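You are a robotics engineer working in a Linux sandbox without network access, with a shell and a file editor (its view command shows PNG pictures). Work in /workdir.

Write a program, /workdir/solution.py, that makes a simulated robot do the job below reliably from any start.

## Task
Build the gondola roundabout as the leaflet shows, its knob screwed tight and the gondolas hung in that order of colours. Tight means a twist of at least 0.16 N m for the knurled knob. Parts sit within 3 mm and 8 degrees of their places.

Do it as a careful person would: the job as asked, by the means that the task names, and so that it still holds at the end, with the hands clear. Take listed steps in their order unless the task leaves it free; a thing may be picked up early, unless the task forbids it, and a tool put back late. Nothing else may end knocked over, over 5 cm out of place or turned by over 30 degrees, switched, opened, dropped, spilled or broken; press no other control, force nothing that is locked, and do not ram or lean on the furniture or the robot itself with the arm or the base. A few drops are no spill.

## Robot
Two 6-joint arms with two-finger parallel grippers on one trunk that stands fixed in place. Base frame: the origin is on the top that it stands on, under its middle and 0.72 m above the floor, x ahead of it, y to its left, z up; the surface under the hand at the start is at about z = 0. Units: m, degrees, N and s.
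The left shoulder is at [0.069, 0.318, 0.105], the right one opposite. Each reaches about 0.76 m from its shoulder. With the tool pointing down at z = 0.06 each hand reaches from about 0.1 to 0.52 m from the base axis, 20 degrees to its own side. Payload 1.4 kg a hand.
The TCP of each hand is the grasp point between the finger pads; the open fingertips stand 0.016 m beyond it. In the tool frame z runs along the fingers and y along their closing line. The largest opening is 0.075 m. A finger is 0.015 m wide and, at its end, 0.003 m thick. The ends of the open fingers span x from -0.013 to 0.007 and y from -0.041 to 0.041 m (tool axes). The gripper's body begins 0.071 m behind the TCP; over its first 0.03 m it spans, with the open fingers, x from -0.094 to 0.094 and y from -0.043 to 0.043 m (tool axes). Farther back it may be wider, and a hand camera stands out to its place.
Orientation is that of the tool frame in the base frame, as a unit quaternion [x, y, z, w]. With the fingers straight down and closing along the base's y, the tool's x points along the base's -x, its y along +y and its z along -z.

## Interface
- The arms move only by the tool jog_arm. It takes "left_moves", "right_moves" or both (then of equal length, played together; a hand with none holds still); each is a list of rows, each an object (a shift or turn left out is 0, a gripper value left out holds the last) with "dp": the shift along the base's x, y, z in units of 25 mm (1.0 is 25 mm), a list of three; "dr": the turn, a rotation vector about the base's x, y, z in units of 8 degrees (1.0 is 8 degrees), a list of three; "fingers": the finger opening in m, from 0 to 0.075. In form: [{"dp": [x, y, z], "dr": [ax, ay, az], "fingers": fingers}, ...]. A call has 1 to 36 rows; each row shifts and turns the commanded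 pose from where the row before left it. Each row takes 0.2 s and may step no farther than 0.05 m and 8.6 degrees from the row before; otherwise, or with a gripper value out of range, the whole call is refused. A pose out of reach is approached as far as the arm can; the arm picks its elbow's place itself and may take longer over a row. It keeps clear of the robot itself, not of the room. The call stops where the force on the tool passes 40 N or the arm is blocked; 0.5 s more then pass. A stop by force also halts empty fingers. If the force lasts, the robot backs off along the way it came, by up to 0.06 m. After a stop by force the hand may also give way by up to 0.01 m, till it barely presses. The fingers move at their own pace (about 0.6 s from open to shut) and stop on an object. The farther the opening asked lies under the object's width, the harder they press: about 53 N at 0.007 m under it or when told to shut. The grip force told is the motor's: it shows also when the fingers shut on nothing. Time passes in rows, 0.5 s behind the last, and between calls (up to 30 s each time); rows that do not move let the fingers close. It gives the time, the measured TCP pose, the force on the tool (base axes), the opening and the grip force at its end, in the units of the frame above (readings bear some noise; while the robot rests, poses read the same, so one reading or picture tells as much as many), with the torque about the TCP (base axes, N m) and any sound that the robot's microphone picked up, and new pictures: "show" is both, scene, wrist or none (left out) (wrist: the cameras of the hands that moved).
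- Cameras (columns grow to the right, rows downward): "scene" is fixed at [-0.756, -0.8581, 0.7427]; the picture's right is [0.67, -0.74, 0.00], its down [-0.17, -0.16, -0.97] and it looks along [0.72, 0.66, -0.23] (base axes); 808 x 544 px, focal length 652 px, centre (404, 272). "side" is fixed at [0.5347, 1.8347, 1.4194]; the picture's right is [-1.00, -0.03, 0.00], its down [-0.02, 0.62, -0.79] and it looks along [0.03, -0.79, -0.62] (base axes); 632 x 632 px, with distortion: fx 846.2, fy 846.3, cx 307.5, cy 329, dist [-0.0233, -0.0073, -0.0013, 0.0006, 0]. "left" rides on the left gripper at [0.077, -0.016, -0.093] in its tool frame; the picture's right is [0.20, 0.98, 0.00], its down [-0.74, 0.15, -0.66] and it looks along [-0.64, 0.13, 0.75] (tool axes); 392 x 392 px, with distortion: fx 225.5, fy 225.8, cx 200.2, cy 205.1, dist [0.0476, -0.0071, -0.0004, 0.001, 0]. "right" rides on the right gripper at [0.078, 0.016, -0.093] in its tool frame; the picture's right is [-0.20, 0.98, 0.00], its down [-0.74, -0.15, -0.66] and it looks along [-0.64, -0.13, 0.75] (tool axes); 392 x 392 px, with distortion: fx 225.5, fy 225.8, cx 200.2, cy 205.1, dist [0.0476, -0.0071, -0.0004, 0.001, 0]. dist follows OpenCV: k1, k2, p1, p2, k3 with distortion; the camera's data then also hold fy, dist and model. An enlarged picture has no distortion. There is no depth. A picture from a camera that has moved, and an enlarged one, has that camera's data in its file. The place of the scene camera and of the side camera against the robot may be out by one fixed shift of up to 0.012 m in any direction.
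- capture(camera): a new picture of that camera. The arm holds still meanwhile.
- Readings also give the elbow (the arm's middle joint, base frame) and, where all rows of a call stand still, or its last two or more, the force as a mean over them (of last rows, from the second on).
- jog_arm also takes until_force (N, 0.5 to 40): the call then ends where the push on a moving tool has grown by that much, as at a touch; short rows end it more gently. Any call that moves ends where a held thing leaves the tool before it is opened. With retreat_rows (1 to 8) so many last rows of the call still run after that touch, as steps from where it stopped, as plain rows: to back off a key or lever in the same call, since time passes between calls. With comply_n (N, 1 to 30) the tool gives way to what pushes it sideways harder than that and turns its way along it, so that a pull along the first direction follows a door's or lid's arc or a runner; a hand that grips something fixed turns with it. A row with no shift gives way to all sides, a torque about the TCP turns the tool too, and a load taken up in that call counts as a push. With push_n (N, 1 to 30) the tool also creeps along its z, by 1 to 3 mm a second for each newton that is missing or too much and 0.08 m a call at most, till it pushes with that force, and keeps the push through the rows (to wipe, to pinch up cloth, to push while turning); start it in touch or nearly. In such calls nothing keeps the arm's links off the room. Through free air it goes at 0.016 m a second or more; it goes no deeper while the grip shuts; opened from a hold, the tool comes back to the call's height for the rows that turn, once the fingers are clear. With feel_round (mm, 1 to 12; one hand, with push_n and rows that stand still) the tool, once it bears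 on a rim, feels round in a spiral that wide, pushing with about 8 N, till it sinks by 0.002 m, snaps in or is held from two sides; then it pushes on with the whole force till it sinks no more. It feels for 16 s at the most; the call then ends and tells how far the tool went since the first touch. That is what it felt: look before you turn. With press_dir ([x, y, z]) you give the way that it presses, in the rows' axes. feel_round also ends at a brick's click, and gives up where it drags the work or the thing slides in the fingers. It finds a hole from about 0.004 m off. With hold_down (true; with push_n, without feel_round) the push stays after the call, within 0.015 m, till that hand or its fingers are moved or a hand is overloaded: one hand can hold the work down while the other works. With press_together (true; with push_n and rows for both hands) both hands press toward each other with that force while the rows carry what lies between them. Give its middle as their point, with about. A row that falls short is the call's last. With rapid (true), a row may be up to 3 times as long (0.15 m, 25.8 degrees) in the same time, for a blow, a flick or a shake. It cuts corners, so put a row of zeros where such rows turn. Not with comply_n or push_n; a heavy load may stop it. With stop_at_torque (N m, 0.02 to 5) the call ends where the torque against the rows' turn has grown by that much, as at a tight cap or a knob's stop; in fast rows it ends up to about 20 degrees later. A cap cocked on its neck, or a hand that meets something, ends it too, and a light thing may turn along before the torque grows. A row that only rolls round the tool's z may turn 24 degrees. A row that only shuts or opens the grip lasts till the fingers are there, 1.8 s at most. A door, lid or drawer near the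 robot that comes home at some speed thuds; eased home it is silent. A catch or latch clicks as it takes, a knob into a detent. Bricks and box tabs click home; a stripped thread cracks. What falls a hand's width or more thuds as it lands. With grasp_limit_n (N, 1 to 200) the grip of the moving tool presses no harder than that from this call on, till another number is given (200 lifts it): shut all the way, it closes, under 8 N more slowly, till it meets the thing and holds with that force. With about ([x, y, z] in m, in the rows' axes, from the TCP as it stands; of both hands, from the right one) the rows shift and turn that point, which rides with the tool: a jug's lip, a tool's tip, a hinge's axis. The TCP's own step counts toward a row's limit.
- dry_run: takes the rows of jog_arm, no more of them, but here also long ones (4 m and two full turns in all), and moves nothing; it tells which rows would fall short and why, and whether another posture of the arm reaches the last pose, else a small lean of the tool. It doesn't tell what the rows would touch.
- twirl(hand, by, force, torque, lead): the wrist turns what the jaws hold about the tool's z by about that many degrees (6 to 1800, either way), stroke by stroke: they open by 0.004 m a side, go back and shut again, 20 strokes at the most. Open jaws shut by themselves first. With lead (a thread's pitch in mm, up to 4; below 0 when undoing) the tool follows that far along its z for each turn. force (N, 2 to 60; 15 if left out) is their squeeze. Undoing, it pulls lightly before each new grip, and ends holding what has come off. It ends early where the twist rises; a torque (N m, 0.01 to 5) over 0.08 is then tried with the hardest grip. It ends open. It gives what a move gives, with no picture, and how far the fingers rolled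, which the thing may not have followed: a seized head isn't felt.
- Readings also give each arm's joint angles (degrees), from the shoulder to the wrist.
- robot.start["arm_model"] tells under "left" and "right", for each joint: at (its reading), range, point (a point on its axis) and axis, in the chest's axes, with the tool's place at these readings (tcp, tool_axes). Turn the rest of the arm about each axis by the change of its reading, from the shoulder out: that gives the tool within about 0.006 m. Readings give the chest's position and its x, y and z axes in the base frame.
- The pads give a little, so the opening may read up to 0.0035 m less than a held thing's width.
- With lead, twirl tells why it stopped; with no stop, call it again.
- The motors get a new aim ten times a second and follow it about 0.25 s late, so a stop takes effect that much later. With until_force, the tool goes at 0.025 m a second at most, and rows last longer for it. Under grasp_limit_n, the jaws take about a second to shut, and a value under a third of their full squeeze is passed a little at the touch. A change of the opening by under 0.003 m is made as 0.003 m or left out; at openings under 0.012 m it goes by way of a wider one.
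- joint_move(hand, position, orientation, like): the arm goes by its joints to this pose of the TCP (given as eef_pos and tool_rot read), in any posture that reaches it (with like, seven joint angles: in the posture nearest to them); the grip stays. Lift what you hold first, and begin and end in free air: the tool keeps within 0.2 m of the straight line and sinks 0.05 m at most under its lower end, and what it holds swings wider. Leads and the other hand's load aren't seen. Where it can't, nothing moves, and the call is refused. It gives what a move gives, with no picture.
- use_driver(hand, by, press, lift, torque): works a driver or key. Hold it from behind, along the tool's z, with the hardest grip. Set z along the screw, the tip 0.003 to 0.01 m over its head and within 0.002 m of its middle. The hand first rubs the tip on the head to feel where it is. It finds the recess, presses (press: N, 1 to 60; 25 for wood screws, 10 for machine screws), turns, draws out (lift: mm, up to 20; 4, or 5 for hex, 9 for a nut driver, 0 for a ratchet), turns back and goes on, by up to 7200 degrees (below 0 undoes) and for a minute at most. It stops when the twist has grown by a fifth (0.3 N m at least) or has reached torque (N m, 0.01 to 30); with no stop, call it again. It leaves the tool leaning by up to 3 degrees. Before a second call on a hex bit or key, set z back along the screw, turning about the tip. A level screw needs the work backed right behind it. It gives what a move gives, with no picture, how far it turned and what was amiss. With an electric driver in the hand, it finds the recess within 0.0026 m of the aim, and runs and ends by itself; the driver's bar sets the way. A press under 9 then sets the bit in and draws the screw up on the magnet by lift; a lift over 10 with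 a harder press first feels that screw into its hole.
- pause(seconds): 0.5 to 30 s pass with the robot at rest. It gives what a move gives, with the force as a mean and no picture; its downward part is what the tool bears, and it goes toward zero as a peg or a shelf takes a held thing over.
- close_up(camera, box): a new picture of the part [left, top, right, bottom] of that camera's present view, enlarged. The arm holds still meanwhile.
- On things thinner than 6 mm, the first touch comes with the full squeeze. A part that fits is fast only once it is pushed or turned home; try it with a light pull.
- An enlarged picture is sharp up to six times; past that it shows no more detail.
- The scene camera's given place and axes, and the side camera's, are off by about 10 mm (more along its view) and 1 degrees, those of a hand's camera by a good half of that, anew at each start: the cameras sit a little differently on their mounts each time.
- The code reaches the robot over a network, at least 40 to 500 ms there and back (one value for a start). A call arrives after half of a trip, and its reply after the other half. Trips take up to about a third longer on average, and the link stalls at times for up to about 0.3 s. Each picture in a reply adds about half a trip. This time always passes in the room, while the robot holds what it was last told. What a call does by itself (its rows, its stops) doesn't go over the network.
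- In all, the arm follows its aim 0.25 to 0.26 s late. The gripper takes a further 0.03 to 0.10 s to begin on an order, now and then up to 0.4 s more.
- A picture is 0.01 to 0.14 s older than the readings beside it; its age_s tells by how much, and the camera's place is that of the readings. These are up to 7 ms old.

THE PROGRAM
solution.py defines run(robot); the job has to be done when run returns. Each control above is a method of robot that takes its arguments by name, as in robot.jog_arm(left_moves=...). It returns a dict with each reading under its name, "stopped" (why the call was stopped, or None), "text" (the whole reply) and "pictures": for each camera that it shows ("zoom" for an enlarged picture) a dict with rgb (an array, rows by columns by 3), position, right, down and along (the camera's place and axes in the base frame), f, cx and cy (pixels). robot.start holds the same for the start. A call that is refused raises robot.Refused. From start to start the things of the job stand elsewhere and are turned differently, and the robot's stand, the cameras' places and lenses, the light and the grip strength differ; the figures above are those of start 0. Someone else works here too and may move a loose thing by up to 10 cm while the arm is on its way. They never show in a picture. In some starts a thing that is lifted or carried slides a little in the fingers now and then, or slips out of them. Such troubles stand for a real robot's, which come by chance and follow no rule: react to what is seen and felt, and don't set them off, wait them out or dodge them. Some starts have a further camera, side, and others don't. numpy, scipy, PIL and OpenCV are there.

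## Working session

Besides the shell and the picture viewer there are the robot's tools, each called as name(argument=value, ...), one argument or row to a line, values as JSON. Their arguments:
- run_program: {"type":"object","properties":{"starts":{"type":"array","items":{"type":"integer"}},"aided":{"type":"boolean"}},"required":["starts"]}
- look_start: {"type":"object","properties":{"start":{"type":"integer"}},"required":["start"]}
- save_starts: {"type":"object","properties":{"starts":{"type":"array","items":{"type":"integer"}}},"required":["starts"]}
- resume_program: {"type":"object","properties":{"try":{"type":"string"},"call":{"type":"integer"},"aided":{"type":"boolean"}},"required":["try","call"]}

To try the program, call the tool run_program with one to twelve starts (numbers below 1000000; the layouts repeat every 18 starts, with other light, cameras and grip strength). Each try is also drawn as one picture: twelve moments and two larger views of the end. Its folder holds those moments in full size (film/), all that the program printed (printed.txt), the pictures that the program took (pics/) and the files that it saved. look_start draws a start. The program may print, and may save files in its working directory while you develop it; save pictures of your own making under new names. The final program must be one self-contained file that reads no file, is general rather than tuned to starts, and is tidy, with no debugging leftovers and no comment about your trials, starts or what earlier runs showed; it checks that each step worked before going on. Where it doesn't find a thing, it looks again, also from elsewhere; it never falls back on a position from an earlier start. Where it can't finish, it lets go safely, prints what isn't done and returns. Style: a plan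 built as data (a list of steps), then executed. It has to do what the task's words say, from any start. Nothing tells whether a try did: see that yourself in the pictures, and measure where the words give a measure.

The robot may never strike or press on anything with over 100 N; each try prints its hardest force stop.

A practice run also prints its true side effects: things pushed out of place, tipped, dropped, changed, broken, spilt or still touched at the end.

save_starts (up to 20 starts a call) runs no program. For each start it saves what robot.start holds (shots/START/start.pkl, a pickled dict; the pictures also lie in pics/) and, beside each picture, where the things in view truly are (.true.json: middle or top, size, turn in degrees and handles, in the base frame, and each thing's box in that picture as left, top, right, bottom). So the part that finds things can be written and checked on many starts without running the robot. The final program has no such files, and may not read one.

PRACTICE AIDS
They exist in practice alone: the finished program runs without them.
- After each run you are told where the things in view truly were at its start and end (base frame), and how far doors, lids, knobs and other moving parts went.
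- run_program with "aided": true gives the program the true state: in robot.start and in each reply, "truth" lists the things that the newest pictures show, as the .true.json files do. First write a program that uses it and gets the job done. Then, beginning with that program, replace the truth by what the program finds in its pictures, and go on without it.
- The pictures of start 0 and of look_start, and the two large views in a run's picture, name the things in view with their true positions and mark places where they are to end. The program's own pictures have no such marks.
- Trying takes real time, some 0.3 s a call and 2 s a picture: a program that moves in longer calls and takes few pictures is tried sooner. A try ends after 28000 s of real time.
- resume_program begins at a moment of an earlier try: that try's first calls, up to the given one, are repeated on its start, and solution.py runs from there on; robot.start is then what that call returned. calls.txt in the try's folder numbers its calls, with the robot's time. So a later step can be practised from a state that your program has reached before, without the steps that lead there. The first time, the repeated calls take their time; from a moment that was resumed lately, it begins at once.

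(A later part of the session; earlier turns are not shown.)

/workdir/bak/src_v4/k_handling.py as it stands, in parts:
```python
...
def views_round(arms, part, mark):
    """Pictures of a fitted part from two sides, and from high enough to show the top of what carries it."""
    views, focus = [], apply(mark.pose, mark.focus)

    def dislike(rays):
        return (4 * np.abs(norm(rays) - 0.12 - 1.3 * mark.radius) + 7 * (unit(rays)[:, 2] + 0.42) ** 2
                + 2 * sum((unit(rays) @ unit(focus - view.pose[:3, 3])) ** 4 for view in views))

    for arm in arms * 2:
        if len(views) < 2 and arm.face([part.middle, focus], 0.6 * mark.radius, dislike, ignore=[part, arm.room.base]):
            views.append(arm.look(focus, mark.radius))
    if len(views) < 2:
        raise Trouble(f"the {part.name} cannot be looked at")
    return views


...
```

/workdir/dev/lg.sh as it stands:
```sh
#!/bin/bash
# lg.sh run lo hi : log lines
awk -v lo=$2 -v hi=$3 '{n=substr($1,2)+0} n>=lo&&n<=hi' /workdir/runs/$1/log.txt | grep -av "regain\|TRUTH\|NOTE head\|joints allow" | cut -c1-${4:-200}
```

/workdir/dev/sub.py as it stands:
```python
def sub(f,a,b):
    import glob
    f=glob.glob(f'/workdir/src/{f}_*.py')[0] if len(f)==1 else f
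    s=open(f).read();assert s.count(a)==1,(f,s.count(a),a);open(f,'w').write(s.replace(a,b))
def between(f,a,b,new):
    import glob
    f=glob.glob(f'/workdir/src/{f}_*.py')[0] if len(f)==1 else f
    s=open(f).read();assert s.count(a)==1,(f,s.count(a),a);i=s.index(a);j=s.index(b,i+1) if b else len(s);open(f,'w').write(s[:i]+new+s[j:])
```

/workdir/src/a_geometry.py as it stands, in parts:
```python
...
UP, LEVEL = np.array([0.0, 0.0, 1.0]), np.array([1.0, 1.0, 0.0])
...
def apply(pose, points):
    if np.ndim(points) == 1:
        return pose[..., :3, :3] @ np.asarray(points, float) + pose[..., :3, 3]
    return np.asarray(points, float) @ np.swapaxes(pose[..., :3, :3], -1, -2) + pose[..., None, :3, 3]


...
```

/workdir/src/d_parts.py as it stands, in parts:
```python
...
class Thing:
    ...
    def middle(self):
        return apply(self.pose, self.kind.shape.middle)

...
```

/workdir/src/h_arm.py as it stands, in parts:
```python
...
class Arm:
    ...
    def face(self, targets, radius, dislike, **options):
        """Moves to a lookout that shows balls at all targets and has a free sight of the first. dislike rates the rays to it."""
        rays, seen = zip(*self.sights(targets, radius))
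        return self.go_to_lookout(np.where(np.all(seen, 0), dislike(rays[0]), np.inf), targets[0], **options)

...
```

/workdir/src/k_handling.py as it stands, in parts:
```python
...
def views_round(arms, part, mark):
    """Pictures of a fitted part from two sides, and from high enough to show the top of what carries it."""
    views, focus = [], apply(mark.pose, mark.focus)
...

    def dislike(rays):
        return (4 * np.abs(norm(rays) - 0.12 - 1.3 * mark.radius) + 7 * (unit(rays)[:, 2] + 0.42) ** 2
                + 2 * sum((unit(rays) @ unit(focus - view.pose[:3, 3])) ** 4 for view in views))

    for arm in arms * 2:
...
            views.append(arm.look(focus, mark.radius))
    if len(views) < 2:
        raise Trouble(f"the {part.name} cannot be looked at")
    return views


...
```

View /workdir/dev/m.png

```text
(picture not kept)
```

```bash
cd /workdir/dev; cat > e6.py <<'E'
from sub import *
sub('k','''    views, focus = [], apply(mark.pose, mark.focus)

''','''    views, focus = [], apply(mark.pose, mark.focus)
    top = focus + UP * abs(part.middle[2] - focus[2])

''')
sub('k','arm.face([part.middle, focus], 0.6','arm.face([top, focus], 0.6')
E
grep -q "arm.face(\[top" ../src/k_handling.py || python e6.py; grep -c "def examine" ../src/i_survey.py; ./lg.sh 040_start66 268 375 150 | grep -v regain; ./lg.sh 040_start57 560 745 170 | grep -v "regain\|stock"
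```

```text
1
[270 t576 c41] gripped 0.028 0.03 50.0 [-0.6, -0.33, 0.12] mm [-0.28, 0.13, -0.01] deg
[278 t591 c41] measure [(0.59, 0.59, 0.88), (0.59, 0.59, 0.88)] [-0.09, 1.58, 0.26] mm [0.2, 0.8, 0.0] deg [[-1.4, -0.7, 0.6], [0.0, 1.9, -0.0]] [ 0. 
[278 t591 c41]   miss [ 1.626  3.402 12.451] 1.385
[285 t599 c41] measure [(0.63, 0.61, 0.83)] [-0.27, -0.91, 0.17] mm [0.12, -0.04, -0.0] deg [[0.0, 0.0, 0.0], [0.1, -0.9, 0.3]] [ 0. -0. -0.]
[285 t599 c41]   miss [-0.026 -0.95   1.391] 0.423
[288 t601 c42] measure [(0.63, 0.61, 0.83)] [0.17, 0.44, -0.0] mm [-0.18, 0.03, 0.0] deg [[-0.1, -0.0, 0.0], [-0.1, 0.4, -0.2]] [ 0.  0. -0.]
[288 t601 c42]   miss [0.263 0.404 1.334] 0.43
[291 t604 c42] measure [(0.56, 0.6, 0.84)] [-0.14, -0.42, 0.68] mm [0.17, 0.03, -0.0] deg [[0.0, -0.0, 0.0], [0.2, -0.8, 0.4]] [ 0.  0. -0.]
[291 t604 c42] entered [1.91  0.057 0.042] [-1.02, 0.61, 4.68] [0.0, 0.03, 0.03]
[294 t606 c42] measure [(0.56, 0.6, 0.86)] [0.18, 0.39, 0.34] mm [0.02, 0.25, 0.0] deg [[-0.0, -0.0, 0.0], [0.1, 0.6, 0.2]] [ 0.  0. -0.]
[294 t606 c42] entered [ 2.097 -0.009  0.076] [-1.84, 0.5, 8.23] [0.05, 0.05, 0.0]
[294 t606 c42] RETRY the fir 2 does not go in
[299 t612 c42] measure [(0.37, 0.37, 0.67), (0.65, 0.64, 0.67)] [-2.22, 0.11, -0.6] mm [0.05, 0.41, 0.09] deg [[1.3, 0.1, 1.2], [-0.0, -0.7, -0.0]] [-
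[299 t612 c42]   miss [-0.341  0.331 11.853] 1.778
[305 t619 c43] measure [(0.66, 0.63, 0.61)] [2.03, -0.65, 0.5] mm [0.23, -0.16, 0.01] deg [[-0.0, -0.0, -0.0], [0.1, 0.4, 0.3]] [-0. -0.  0.]
[305 t619 c43]   miss [ 2.223 -0.875  0.724] 0.279
[311 t624 c43] measure [(0.62, 0.57, 0.61)] [-0.16, 1.26, -0.36] mm [-0.26, 0.11, 0.0] deg [[0.0, 0.0, 0.0], [-0.0, 0.9, -0.1]] [-0.  0.  0.]
[311 t624 c43]   miss [-0.521  0.987 -0.02 ] 0.824
[314 t626 c43] measure [(0.63, 0.59, 0.61)] [0.31, -0.66, 0.26] mm [0.13, -0.16, -0.0] deg [[-0.0, -0.0, -0.0], [-0.0, -0.7, -0.0]] [-0.  0.  0.]
[314 t626 c43]   miss [ 0.422 -0.313  0.238] 0.455
[317 t629 c43] measure [(0.62, 0.62, 0.67)] [-0.15, 0.16, 0.35] mm [-0.05, 0.09, -0.0] deg [[-0.0, -0.0, 0.0], [0.2, 0.2, 0.5]] [-0.  0.  0.]
[317 t629 c43] entered [ 2.295 -0.748 -0.043] [-0.8, 0.15, 4.59] [0.03, 0.03, 0.0]
[320 t632 c43] measure [(0.6, 0.62, 0.67)] [0.13, 0.24, 0.39] mm [0.02, 0.4, 0.0] deg [[-0.0, -0.0, 0.0], [-0.0, 0.3, -0.0]] [-0.  0.  0.]
[320 t632 c43] entered [ 2.507 -0.824  0.032] [-2.26, 0.31, 8.84] [0.01, 0.05, -0.02]
[320 t632 c43] RETRY the fir 2 does not go in
[325 t637 c44] measure [(0.31, 0.33, 0.69), (0.65, 0.64, 0.7)] [-2.16, -0.02, -0.33] mm [0.13, 0.7, 0.11] deg [[1.9, 0.4, 0.8], [0.0, -0.2, 0.1]] [ 0.
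[325 t637 c44]   miss [-0.806 -0.376 11.154] 2.606
[332 t645 c44] measure [(0.62, 0.59, 0.64)] [1.69, -0.36, 0.04] mm [0.07, -0.29, -0.0] deg [[-0.0, -0.0, 0.0], [-0.0, 0.0, -0.0]] [ 0.  0. -0.]
[332 t645 c44]   miss [ 1.435 -0.114  0.276] 0.258
[339 t652 c44] measure [(0.63, 0.63, 0.65)] [0.09, 0.17, 0.17] mm [0.19, -0.06, -0.0] deg [[0.0, -0.0, 0.0], [-0.0, -0.2, -0.1]] [ 0.  0. -0.]
[339 t652 c44]   miss [0.519 0.204 0.069] 0.541
[342 t655 c44] measure [(0.58, 0.6, 0.69)] [-0.01, 0.59, 0.42] mm [-0.26, 0.14, 0.0] deg [[-0.0, -0.0, 0.1], [0.2, 0.6, 0.5]] [ 0.  0. -0.]
[342 t655 c44] entered [ 1.679 -0.065 -0.132] [-1.35, 0.34, 5.76] [0.01, 0.06, -0.02]
[345 t658 c44] measure [(0.59, 0.61, 0.68)] [-0.14, -0.43, 0.34] mm [0.11, 0.43, -0.0] deg [[-0.0, -0.0, 0.0], [-0.0, -0.3, -0.1]] [ 0.  0. -0.]
[345 t658 c44] entered [ 1.848 -0.098 -0.094] [-2.15, 0.41, 9.57] [0.04, 0.05, -0.04]
[345 t658 c44] RETRY the fir 2 does not go in
[350 t664 c45] measure [(0.26, 0.31, 0.86), (0.56, 0.64, 0.88)] [-3.12, 0.43, -1.17] mm [0.05, 0.97, 0.15] deg [[1.8, 0.8, -2.1], [0.0, -0.2, 0.1]] [0
[350 t664 c45]   miss [-2.664 -0.097 10.   ] 3.39
[354 t668 c45] measure [(0.5, 0.36, 0.86), (0.59, 0.64, 0.87)] [3.07, 0.11, 0.89] mm [0.04, -0.43, 0.09] deg [[-0.1, -0.0, 0.0], [0.1, 0.4, 0.3]] [ 0.
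[354 t668 c45]   miss [ 3.375 -0.278  0.743] 0.369
[361 t676 c46] measure [(0.55, 0.61, 0.83)] [0.05, 0.13, -0.16] mm [0.09, 0.06, 0.0] deg [[-0.0, -0.0, 0.0], [-0.1, 0.1, -0.2]] [ 0.  0. -0.]
[361 t676 c46]   miss [-0.256  0.058 -0.731] 0.615
[364 t679 c46] measure [(0.55, 0.62, 0.91)] [-0.35, -0.35, 0.38] mm [0.03, 0.23, 0.0] deg [[-0.0, -0.0, 0.0], [0.1, -0.1, 0.2]] [ 0.  0. -0.]
[364 t679 c46] entered [ 0.373 -0.06  -2.897] [-0.04, -0.03, 0.9] [0.02, 0.01, -0.02]
[365 t681 c46] low [0.23, -0.12, -0.08] mm [-0.05, -0.02, -24.98] deg [0.35, -0.44, 0.9] [0.07, 0.05, 0.02]
[375 t696 c46] inspect fir 2 0.429 0.839 1.838 [-0.  0. -0.] [np.float64(-0.4), np.float64(-0.47)]
[375 t696 c46]   off [ 0.35  -0.219 -0.113] [-0.426  0.816 -0.001]
[375 t696 c46] ===== SlideOnMast(name='house', height=21, yaw=0) 0
[375 t696 c47] carry house left grip 0 tilt 36 cost 1.344 0.683 (array([0.314, 0.147, 0.151]), array([0.005, 0.001, 1.   ]))
[562 t1071 c73] inspect ring 0.69 0.673 0.939 [ 0.  0. -0.] [np.float64(-0.41), np.float64(-0.36)]
[562 t1071 c73]   off [ 1.13   0.28  -1.223] [ 0.805 -0.436 -0.003]
[562 t1071 c73] ===== SlideOnMast(name='wheel', height=142, yaw=-90) 0
[562 t1071 c73] carry wheel left grip 0 tilt 48 cost 3.611 2.084 (array([0.267, 0.191, 0.151]), array([0.004, 0.001, 1.   ]))
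[568 t1088 c74] sight wheel 0.268 0.508 0.371 0.677 [1.97, 1.46, -0.61] mm [0.22, 0.42, 0.39] deg
[568 t1088 c74] TROUBLE the wheel is not where it should be
[568 t1088 c74] ===== SlideOnMast(name='wheel', height=142, yaw=-90) 1
[632 t1227 c78] carry wheel right grip 0 tilt 18 cost 7.821 0.807 (array([ 0.21 , -0.02 ,  0.009]), array([0., 0., 1.]))
[636 t1234 c78] sight wheel 0.648 0.696 0.907 0.705 [-2.92, 3.66, -1.22] mm [-0.04, 0.01, 0.15] deg
[637 t1237 c78] down [1.31, -0.37, 1.82] mm [0.01, -0.18, -0.2] deg 0.041
[640 t1240 c78] gripped 0.0 0.03 31.6 [-0.69, -0.14, -0.5] mm [0.08, 0.52, 0.09] deg
[641 t1241 c78] TROUBLE the fingers did not close on the wheel
[641 t1241 c78] ===== SlideOnMast(name='wheel', height=142, yaw=-90) 2
[705 t1374 c83] found wheel (np.float64(0.31), array([ 0.34 , -0.293,  0.008]), np.float64(0.0))
[705 t1374 c83] carry wheel right grip 0 tilt 0 cost 7.97 0.881 (array([ 0.21 , -0.02 ,  0.009]), array([0., 0., 1.]))
[709 t1381 c83] sight wheel 0.687 0.702 0.973 0.802 [-1.4, 4.33, -0.53] mm [-0.18, -0.03, 1.11] deg
[710 t1384 c83] down [0.98, -0.93, 1.41] mm [-0.04, -0.2, -0.38] deg 0.041
[713 t1387 c83] gripped 0.029 0.03 49.8 [0.65, -0.22, 0.16] mm [0.23, 0.02, -0.28] deg
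[718 t1400 c83] set down [0.62, 0.29, -1.29] mm [0.03, 0.02, -0.01] deg [0.6, 0.6, 0.4]
[721 t1403 c83] carry wheel left grip 0 tilt 42 cost 2.278 0.774 (array([0.267, 0.19 , 0.15 ]), array([ 0.004, -0.   ,  1.   ]))
[728 t1419 c84] sight wheel 0.338 0.568 0.459 0.672 [-1.92, 1.37, -1.24] mm [-0.23, 0.11, 0.08] deg
[729 t1422 c84] down [0.71, -0.91, 1.55] mm [-0.35, -0.02, -0.07] deg 0.041
[732 t1425 c84] gripped 0.028 0.03 50.5 [0.58, 0.38, -0.45] mm [0.04, 0.0, 0.1] deg
[740 t1442 c84] measure [(0.34, 0.16, 0.44), (0.15, 0.17, 0.4)] [-0.05, 0.62, 0.61] mm [-0.25, -0.09, 0.04] deg [[1.0, 0.1, 0.4], [-0.1, 0.8, 0.1]] [-0.  0.  0.]
[740 t1442 c84] RETRY the wheel and its place are not both to be seen
[745 t1449 c85] measure [(0.54, 0.55, 0.25), (0.43, 0.43, 0.61)] [-5.39, -3.21, 2.56] mm [-0.19, 0.36, -1.15] deg [[-1.3, 0.3, 4.3], [0.3, -2.5, 0.4]] [-0. -0. -0.]
[745 t1449 c85]   miss [-5.455 -4.042 16.123] 2.029
```

```bash
cd /workdir && ls && wc -l src/*.py && cat dev/x17.py
```

```text
bak
dev
pics
runs
shots
solution.py
src
start0
   249 src/a_geometry.py
   151 src/b_views.py
   103 src/c_shapes.py
   221 src/d_parts.py
   245 src/e_fitting.py
   292 src/f_finding.py
   120 src/g_room.py
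   323 src/h_arm.py
   194 src/i_survey.py
   219 src/j_grasps.py
   280 src/k_handling.py
   380 src/l_steps.py
  2777 total
# stress test: lets go of parts at random moments in transit, to exercise the recovery
_rng=np.random.default_rng(int(_time.time()*1e3)%100000+_os.getpid());_dropped=set()
_deliver=deliver;_follow=Arm.follow
def deliver(arm,station):
    name=arm.load.name
    if name not in _dropped and _rng.random()<(0.7 if name in('knob','wheel') else 0.5 if 'gondola' in name else 0.3):
        _dropped.add(name);_G['drop']=arm
    try: return _deliver(arm,station)
    finally: _G['drop']=None
def _follow2(self,route):
    if _G.get('drop') is not self: return _follow(self,route)
    self.regain_aim();Q=[self.q]+route
    Q=np.concatenate([a+np.outer(eased(int(max(travel(a,b)/.022,norm(a-b)/6.5))+2),b-a) for a,b in zip(Q,Q[1:])]);k=int(_rng.integers(len(Q)))
    self.glide(Q[:k+1],0);lost,self.load=self.load,None;debug('DROP',lost.name,apply(self.tool@self.load_in_tool,lost.kind.shape.middle),lean(self.tool@self.load_in_tool))
    self.play([self.aim]*4,min(self.opening+.014,.075));self.regain_aim()
    raise Trouble(f'the {lost.name} was dropped for the test')
Arm.follow=_follow2
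def run(robot):
    robot=_begin(robot);b=Builder(robot)
    try:
        b.surveyor.survey()
        for step in [*PEGS,*STACK,*GONDOLAS,*map(Recheck,PEGS)]:
            if not b.carry_out(step):
                print('FAILED',step);debug('FAILED',step)
                if step in STACK[:6]: break
                if step.essential and b.room.things[step.name].pose is None and b.room.things[step.name] in b.room.parts: b.room.parts.remove(b.room.things[step.name])
                with suppress(Trouble): b.clear_hands()
        b.clear_hands()
    except Exception: debug(_tb.format_exc());print('CRASH')
    keep('end',b)
Step.attempts=4
def print(*a,**k):
    import builtins
    if k or a[0] in('FAILED','CRASH'): builtins.print(*a,**k)
```

```bash
cd /workdir && cat src/k_handling.py
```

```text
# ---------------------------------------------------------------- taking, carrying and leaving a part

FULL_GRIP, LIGHT_GRIP = 200, 8


def variants(shape, pose, spins, tip):
    """The pose spun about its middle by each of these angles, both upright and tipped to all sides."""
    tips = [pose_of((0, 0, 0), rotvec) for rotvec in [(0, 0, 0), *(tip * heading(np.arange(0, 360, 60)))]]
    turns = (tips @ turn(2, np.array(spins)[:, None])).reshape(-1, 4, 4)
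    return upright(apply(pose, shape.middle), bearing(pose[:3, 0])) @ turns @ shift(-shape.middle)


def wobbled(shape, pose):
    return variants(shape, pose, np.arange(-18, 19, 3), 3)


def sight(arm, thing):
    """Makes sure that a thing is about where it should be. Returns its pose as this arm sees it."""
    shape, others, pose = thing.kind.shape, arm.room.shapes([thing]), thing.pose
    view = arm.look(thing.middle, shape.reach + 0.015)
    off, ray = slide_across(view, shape, [pose], 12 * MM, others)[1][0], unit(thing.middle - view.pose[:3, 3])
    off -= ray * np.dot(off * ray, (1, 1, 5)) / np.dot(ray * ray, (1, 1, 5))    # rather aside than higher or lower
    spread = (MM, MM, 0.4 * MM) + ((2, 2, 4) if thing.on else (0.5, 0.5, 4))
    found = fit([view], shape, shift(off) @ pose, spread, others, tolerance=1.5 * MM, count=400)
    debug("sight", thing.name, found.score, found.edges, found.colour, found.shown, dmm(pose, found.pose))  # dev
    keep("sight " + thing.name, (view, pose, found.pose))  # dev
    if found.score < LIKELY:
        raise Trouble(f"the {thing.name} is not where it should be")
    return found.pose


def take(carry):
    part, arm, station = carry.part, carry.arm, carry.start
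    opening = opening_for(arm, part.pose @ carry.tool_in_part, carry.width, [part])
    arm.set_fingers(opening)
    arm.go(arm.kin.joints(shift(station.empty) @ part.pose @ carry.tool_in_part))
    part.pose, arm.way_in = sight(arm, part), [arm.tool]
    tool = part.pose @ carry.tool_in_part
    if opening < carry.width + 2 * GAPES[0]:
        arm.line(shift(0.6 * station.empty) @ tool, 0.04)
        arm.settle(shift(0.6 * station.empty) @ tool, gauge=np.diag([1, 1, 0.3]) / (1.5 * MM))
    arm.line(tool, 0.04)
    debug("down", dmm(tool, arm.tool), opening)  # dev
    arm.settle(tool)
    arm.set_fingers(0.0, grasp_limit_n=FULL_GRIP)
    debug("gripped", arm.opening, carry.width, arm.reply[arm.side + "_gripper_force"], dmm(tool, arm.tool))  # dev
    if not 0.75 * carry.width - 2.5 * MM < arm.opening < carry.width + 4 * MM:
        arm.set_fingers(opening)
        raise Trouble(f"the fingers did not close on the {part.name}")
    in_tool = inverse(arm.tool) @ part.pose
    in_tool[1, 3] -= apply(in_tool @ carry.tool_in_part, PINCH)[1]    # the fingers centre it
    arm.load, arm.load_in_tool, arm.way_in = part, in_tool, station.way_in(arm.tool)
    part.pose = part.on = None
    arm.back_out()


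def deliver(arm, station):
    """Brings the held part to the start of its way into a station. Returns the station, turned as suits the arm."""
    spins = turn(2, np.arange(0, 360, arm.load.kind.shape.period or 5))
    tools = station.pose @ spins @ inverse(arm.load_in_tool)
    costs = strain(arm, tools, station, arm.opening, [], least_gap=0.5 * MM)
    if np.isinf(costs.min()):
        raise Trouble(f"the {arm.load.name} cannot be brought there as it is held")
    arm.go(arm.kin.joints(shift(station.laden) @ tools[costs.argmin()]))
    return replace(station, pose=station.pose @ spins[costs.argmin()])


def let_go(arm, pose, refuge, on=None):
    """Leaves the held part, which comes to rest in this pose, and withdraws the tool to refuge."""
    arm.relax()
    arm.set_fingers(opening_for(arm, arm.tool, arm.opening + MM, []), grasp_limit_n=FULL_GRIP)
    arm.load.pose, arm.load.on = pose, on
    arm.load, arm.way_in = None, [refuge]
    arm.back_out()


def set_down(arm, station):
    tool, arm.way_in = station.pose @ inverse(arm.load_in_tool), [arm.tool]
    arm.line(raised(tool, -2 * MM), 0.03, partly=True)
    debug("set down", dmm(tool, arm.tool), arm.reply[arm.side + "_contact_force"])  # dev
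    let_go(arm, moved(station.pose, difference(tool, arm.tool)[0] * LEVEL), shift(station.empty) @ arm.tool)


def put_away(arm):
    """Sets down whatever the arm holds on any free spot: so that it rests well, or else just as it is held."""
    chooser, kind, held = Chooser(arm.room, [arm], arm.load), arm.load.kind, arm.tool @ arm.load_in_tool
    spots, skin = list(chooser.free_spots(10)), apply(held, kind.balls[:, :3])
    bottom = np.r_[skin.mean(0)[:2], skin[:, 2].min()]
    for station in ([relay for spot in spots for relay in chooser.relays(spot)]
                    + [table_station(kind, shift(spot - bottom) @ held) for spot in spots]):
        with suppress(Trouble):
            if arm.load:
                set_down(arm, deliver(arm, station))
    if arm.load:
        raise Trouble(f"the {arm.load.name} could not be set down")


def push_clear(arms, part):
    """Pushes a part to a freer place with the shut fingertips, if that can be done. It has to be found again afterwards."""
    choices = list(pushes(arms[0].room, arms, part))
    if choices:
        _, arm, tool, stroke = min(choices, key=lambda choice: choice[0])
        debug("push", _, arm.side, tool[:3, 2], tool[:3, 0], stroke.laden)  # dev
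        arm.set_fingers(0.0)
        arm.go(arm.kin.joints(shift(stroke.empty) @ tool))
        arm.way_in = [arm.tool, tool]
        arm.line(tool, 0.04)
        arm.line(shift(stroke.laden) @ tool, 0.02, partly=True)
        part.pose = shift(stroke.laden) @ part.pose
        arm.back_out()


def fetch(arms, part, goal):
    """Brings a part to the start of its way into the goal. Returns the arm that holds it, and the goal as turned."""
    for _ in range(7):
        carry = next_carry(arms[0].room, arms, part, goal)
        if np.isinf(carry.cost):
            if not part.on:
                push_clear(arms, part)
            raise Trouble(f"the {part.name} could not be gripped where it was")
        take(carry)
        station = deliver(carry.arm, carry.end)
        if carry.end is goal:
            return carry.arm, station
        set_down(carry.arm, station)
    raise Trouble(f"the {part.name} could not be brought to its place")


@dataclass
class Landmark:
    """What a part is measured against."""
    shape: Shape
    pose: np.ndarray
    owner: Thing
    focus: tuple = (0, 0, 0.012)    # the middle and the radius of what the cameras are to show
    radius: float = 0.045

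    def align(self, views, others):
        """Shifts the cameras of these pictures till they show it in its place. Returns its pose, which may have wobbled."""
        poses = wobbled(self.shape, self.pose) if self.owner.kind.wobbles else [self.pose]
        scores, shifts = zip(*(slide_across(view, self.shape, poses, 9 * MM, others) for view in views))
        best = np.sum(scores, 0).argmax()
        for view, off in zip(views, shifts):
            view.pose = moved(view.pose, -off[best])
        return poses[best]

    def fit_with(self, views, own_pose, shape, pose, others):
        """The fits of a shape that is about at this pose, and of the landmark. The cameras are shifted to suit them."""
        loose = self.owner.kind.wobbles
        spreads = [[4 * MM] * 3 + [6, 6, 6 if shape.period else 1e-3], [1e-6] * 3 + [2 if loose else 1e-3] * 3]
        return fit_together(views, (shape, self.shape), (pose, own_pose), spreads, others, (1 + loose) * MM)

    def note(self, room, pose):
        room.move(self.owner, pose @ inverse(self.pose) @ self.owner.pose)
        self.pose = pose


class Watch:
    """Both hands' cameras on a landmark, beside which one hand holds a part."""

    def __init__(self, arm, station, landmark):
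        self.arm, self.part, self.mark = arm, arm.load, landmark
        self.attitude, self.last_merit = turn(2, bearing((inverse(landmark.pose) @ station.pose)[:3, 0])), np.inf
        focus = apply(landmark.pose, landmark.focus)
        own, outward = unit((focus - arm.kin.camera(arm.q)[:3, 3]) * LEVEL), (focus - arm.room.base.pose[:3, 3]) * LEVEL
        steepest = 7.5 / self.part.kind.radius    # the slope from which the part hides what is under it

        def dislike(rays):
            slope, way = -unit(rays)[:, 2], unit(rays * LEVEL)
            behind_mast = (way @ outward > 0.01) & (norm(np.cross(way, outward)) < 0.035)
            return (4 * np.abs(norm(rays) - 0.2) + 2 * (way @ own + 0.25) ** 2 + 3 * (slope - 0.2) ** 2
                    + np.clip(6 * (slope - steepest), 0, 0.6) + behind_mast)

        postures = arm.kin.joints(shift(station.way) @ station.pose @ inverse(arm.load_in_tool))
        if not arm.other.face([focus], landmark.radius, dislike, ignore=[landmark.owner], avoid=postures):
            raise Trouble(f"the {arm.other.side} hand cannot see the place")

    def fit(self, views, afresh):
        """The fits of the part and of the landmark, and the pictures with their cameras shifted to suit them."""
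        arm, mark, shape = self.arm, self.mark, self.part.kind.shape
        views, others = [copy.copy(view) for view in views], arm.room.shapes([mark.owner])
        pose, mark_pose = arm.tool @ arm.load_in_tool, mark.pose
        if afresh:
            mark_pose = mark.align(views, [(shape, pose), *others])
            tool = views[-1].pose @ inverse(arm.kin.camera_in_tool)
            swings = tool @ shift(PINCH) @ turn(1, np.arange(-20, 21, 4)) @ shift(-PINCH) @ arm.load_in_tool
            slips = level_shifts(10 * MM, 0.6 * MM) @ tool[:3, [0, 2, 1]].T
            pose = best_slide(views, shape, swings, slips, [(mark.shape, mark_pose), *others], blur=3)[1]
        return *mark.fit_with(views, mark_pose, shape, pose, others), views

    @staticmethod
    def merit(fits):
        found, beside, _ = fits
        return found.score * found.weakest * beside.score

    def measure(self, point=(0, 0, 0)):
        """Where a point of the held part is in the landmark's frame. Each arm's model is shifted to agree."""
        arm, mark = self.arm, self.mark
        views = [looker.look(apply(mark.pose, mark.focus), mark.radius) for looker in (arm.other, arm)]
        _views = views  # dev
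        fits = [self.fit(views, afresh=False)]
        if self.merit(fits[0]) < 0.75 * self.last_merit:
            fits.append(self.fit(views, afresh=True))
        found, beside, views = best = max(fits, key=self.merit)
        keep("measure " + self.part.name, (_views, arm.tool, arm.load_in_tool, mark, best))  # dev
        debug("measure", [(round(float(a.score), 2), round(float(a.weakest), 2), round(float(b.score), 2)) for a, b, _ in fits], dmm(arm.tool @ arm.load_in_tool, found.pose), [((v.pose - v.kin.camera(v.q))[:3, 3] / MM).round(1).tolist() for v in views], difference(mark.pose, beside.pose)[1].round(1))  # dev
        if min(found.score, found.weakest, beside.score) < 0.75 * LIKELY:
            raise Trouble(f"the {self.part.name} and its place are not both to be seen")
        self.last_merit = self.merit(best)
        for view in views:
            view.kin.stand = moved(view.kin.stand, (view.pose - view.kin.camera(view.q))[:3, 3])
        mark.note(arm.room, beside.pose)
        arm.load_in_tool = inverse(arm.tool) @ found.pose
        return apply(inverse(mark.pose) @ found.pose, point)

    def tool_for(self, foot):
        """The tool's pose when the part stands straight with its foot here in the landmark's frame."""
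        return self.mark.pose @ shift(foot) @ self.attitude @ inverse(self.arm.load_in_tool)

    def line_up(self, foot, allowed, point=np.zeros(3), guided=False):
        """Brings the part's foot there, till a point of it is off by less than allowed along the landmark's axes.

        A guided part runs in a slot, so it is neither turned nor moved along the landmark's y.
        """
        arm = self.arm
        for leeway in np.linspace(0.8, 1.7, 10).clip(1):
            miss = (self.measure(point) - foot - point) * (1, not guided, 1)
            goal = moved(arm.tool, -self.mark.pose[:3, :3] @ miss) if guided else self.tool_for(foot)
            skew = norm(difference(arm.tool, goal)[1])
            debug("  miss", miss / MM, skew)  # dev
            if norm(miss / allowed) < leeway and skew < (3 if self.part.kind.steady else 2) * leeway:
                return
            if norm(miss) > 3 * MM or skew > 2:
                arm.line(goal, 0.025)
            arm.settle(goal, apply(arm.load_in_tool, point), 1.6 * (self.mark.pose[:3, :3] / allowed).T)
        raise Trouble(f"the {self.part.name} could not be lined up")


def views_round(arms, part, mark):
    """Pictures of a fitted part from two sides, and from high enough to show the top of what carries it."""
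    views, focus = [], apply(mark.pose, mark.focus)
    top = focus + UP * abs(part.middle[2] - focus[2])

    def dislike(rays):
        return (4 * np.abs(norm(rays) - 0.12 - 1.3 * mark.radius) + 7 * (unit(rays)[:, 2] + 0.42) ** 2
                + 2 * sum((unit(rays) @ unit(focus - view.pose[:3, 3])) ** 4 for view in views))

    for arm in arms * 2:
        if len(views) < 2 and arm.face([top, focus], 0.6 * mark.radius, dislike, ignore=[part, arm.room.base]):
            views.append(arm.look(focus, mark.radius))
    if len(views) < 2:
        raise Trouble(f"the {part.name} cannot be looked at")
    return views


def measure_fitted(views, room, part, mark):
    """The fits of a part that should be at its pose, and of what carries it."""
    kind, others = part.kind, room.shapes([part, part.on])
    mark_pose = mark.align(views, [(kind.shape, part.pose), *others])
    poses = wobbled(kind.shape, part.pose) if kind.wobbles else variants(kind.shape, part.pose, [0], kind.play)
    shifts = np.concatenate([level_shifts(7 * MM, MM) + UP * up for up in np.arange(-4, 7) * MM])
    pose = best_slide(views, kind.shape, poses, shifts, [(mark.shape, mark_pose), *others], blur=2)[1]
    return mark.fit_with(views, mark_pose, kind.shape, pose, others)


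def inspect(arms, part, mark):
    """Measures where a fitted part is beside a landmark on what carries it. Tells whether it is seen there at all."""
    room, rise = arms[0].room, apply(inverse(part.on.pose), part.middle)[2] - part.on.kind.height * MM
    mark = replace(mark, focus=apply(inverse(mark.pose), part.middle - UP * rise / 2),
                   radius=abs(rise) / 2 + min(part.kind.shape.reach, 0.04) + 0.035)
    views = views_round(arms, part, mark)
    keep("inspect " + part.name, (views, mark, part.pose))  # dev
    found, beside = measure_fitted(views, room, part, mark)
    debug("inspect", part.name, found.score, beside.edges, beside.shown, difference(mark.pose, beside.pose)[1].round(1), [unit(part.middle - v.pose[:3, 3])[2].round(2) for v in views])  # dev
    seen = found.score > LIKELY and beside.edges > LIKELY
    if seen:
        mark.note(room, beside.pose)
        part.pose = found.pose
    return seen
```

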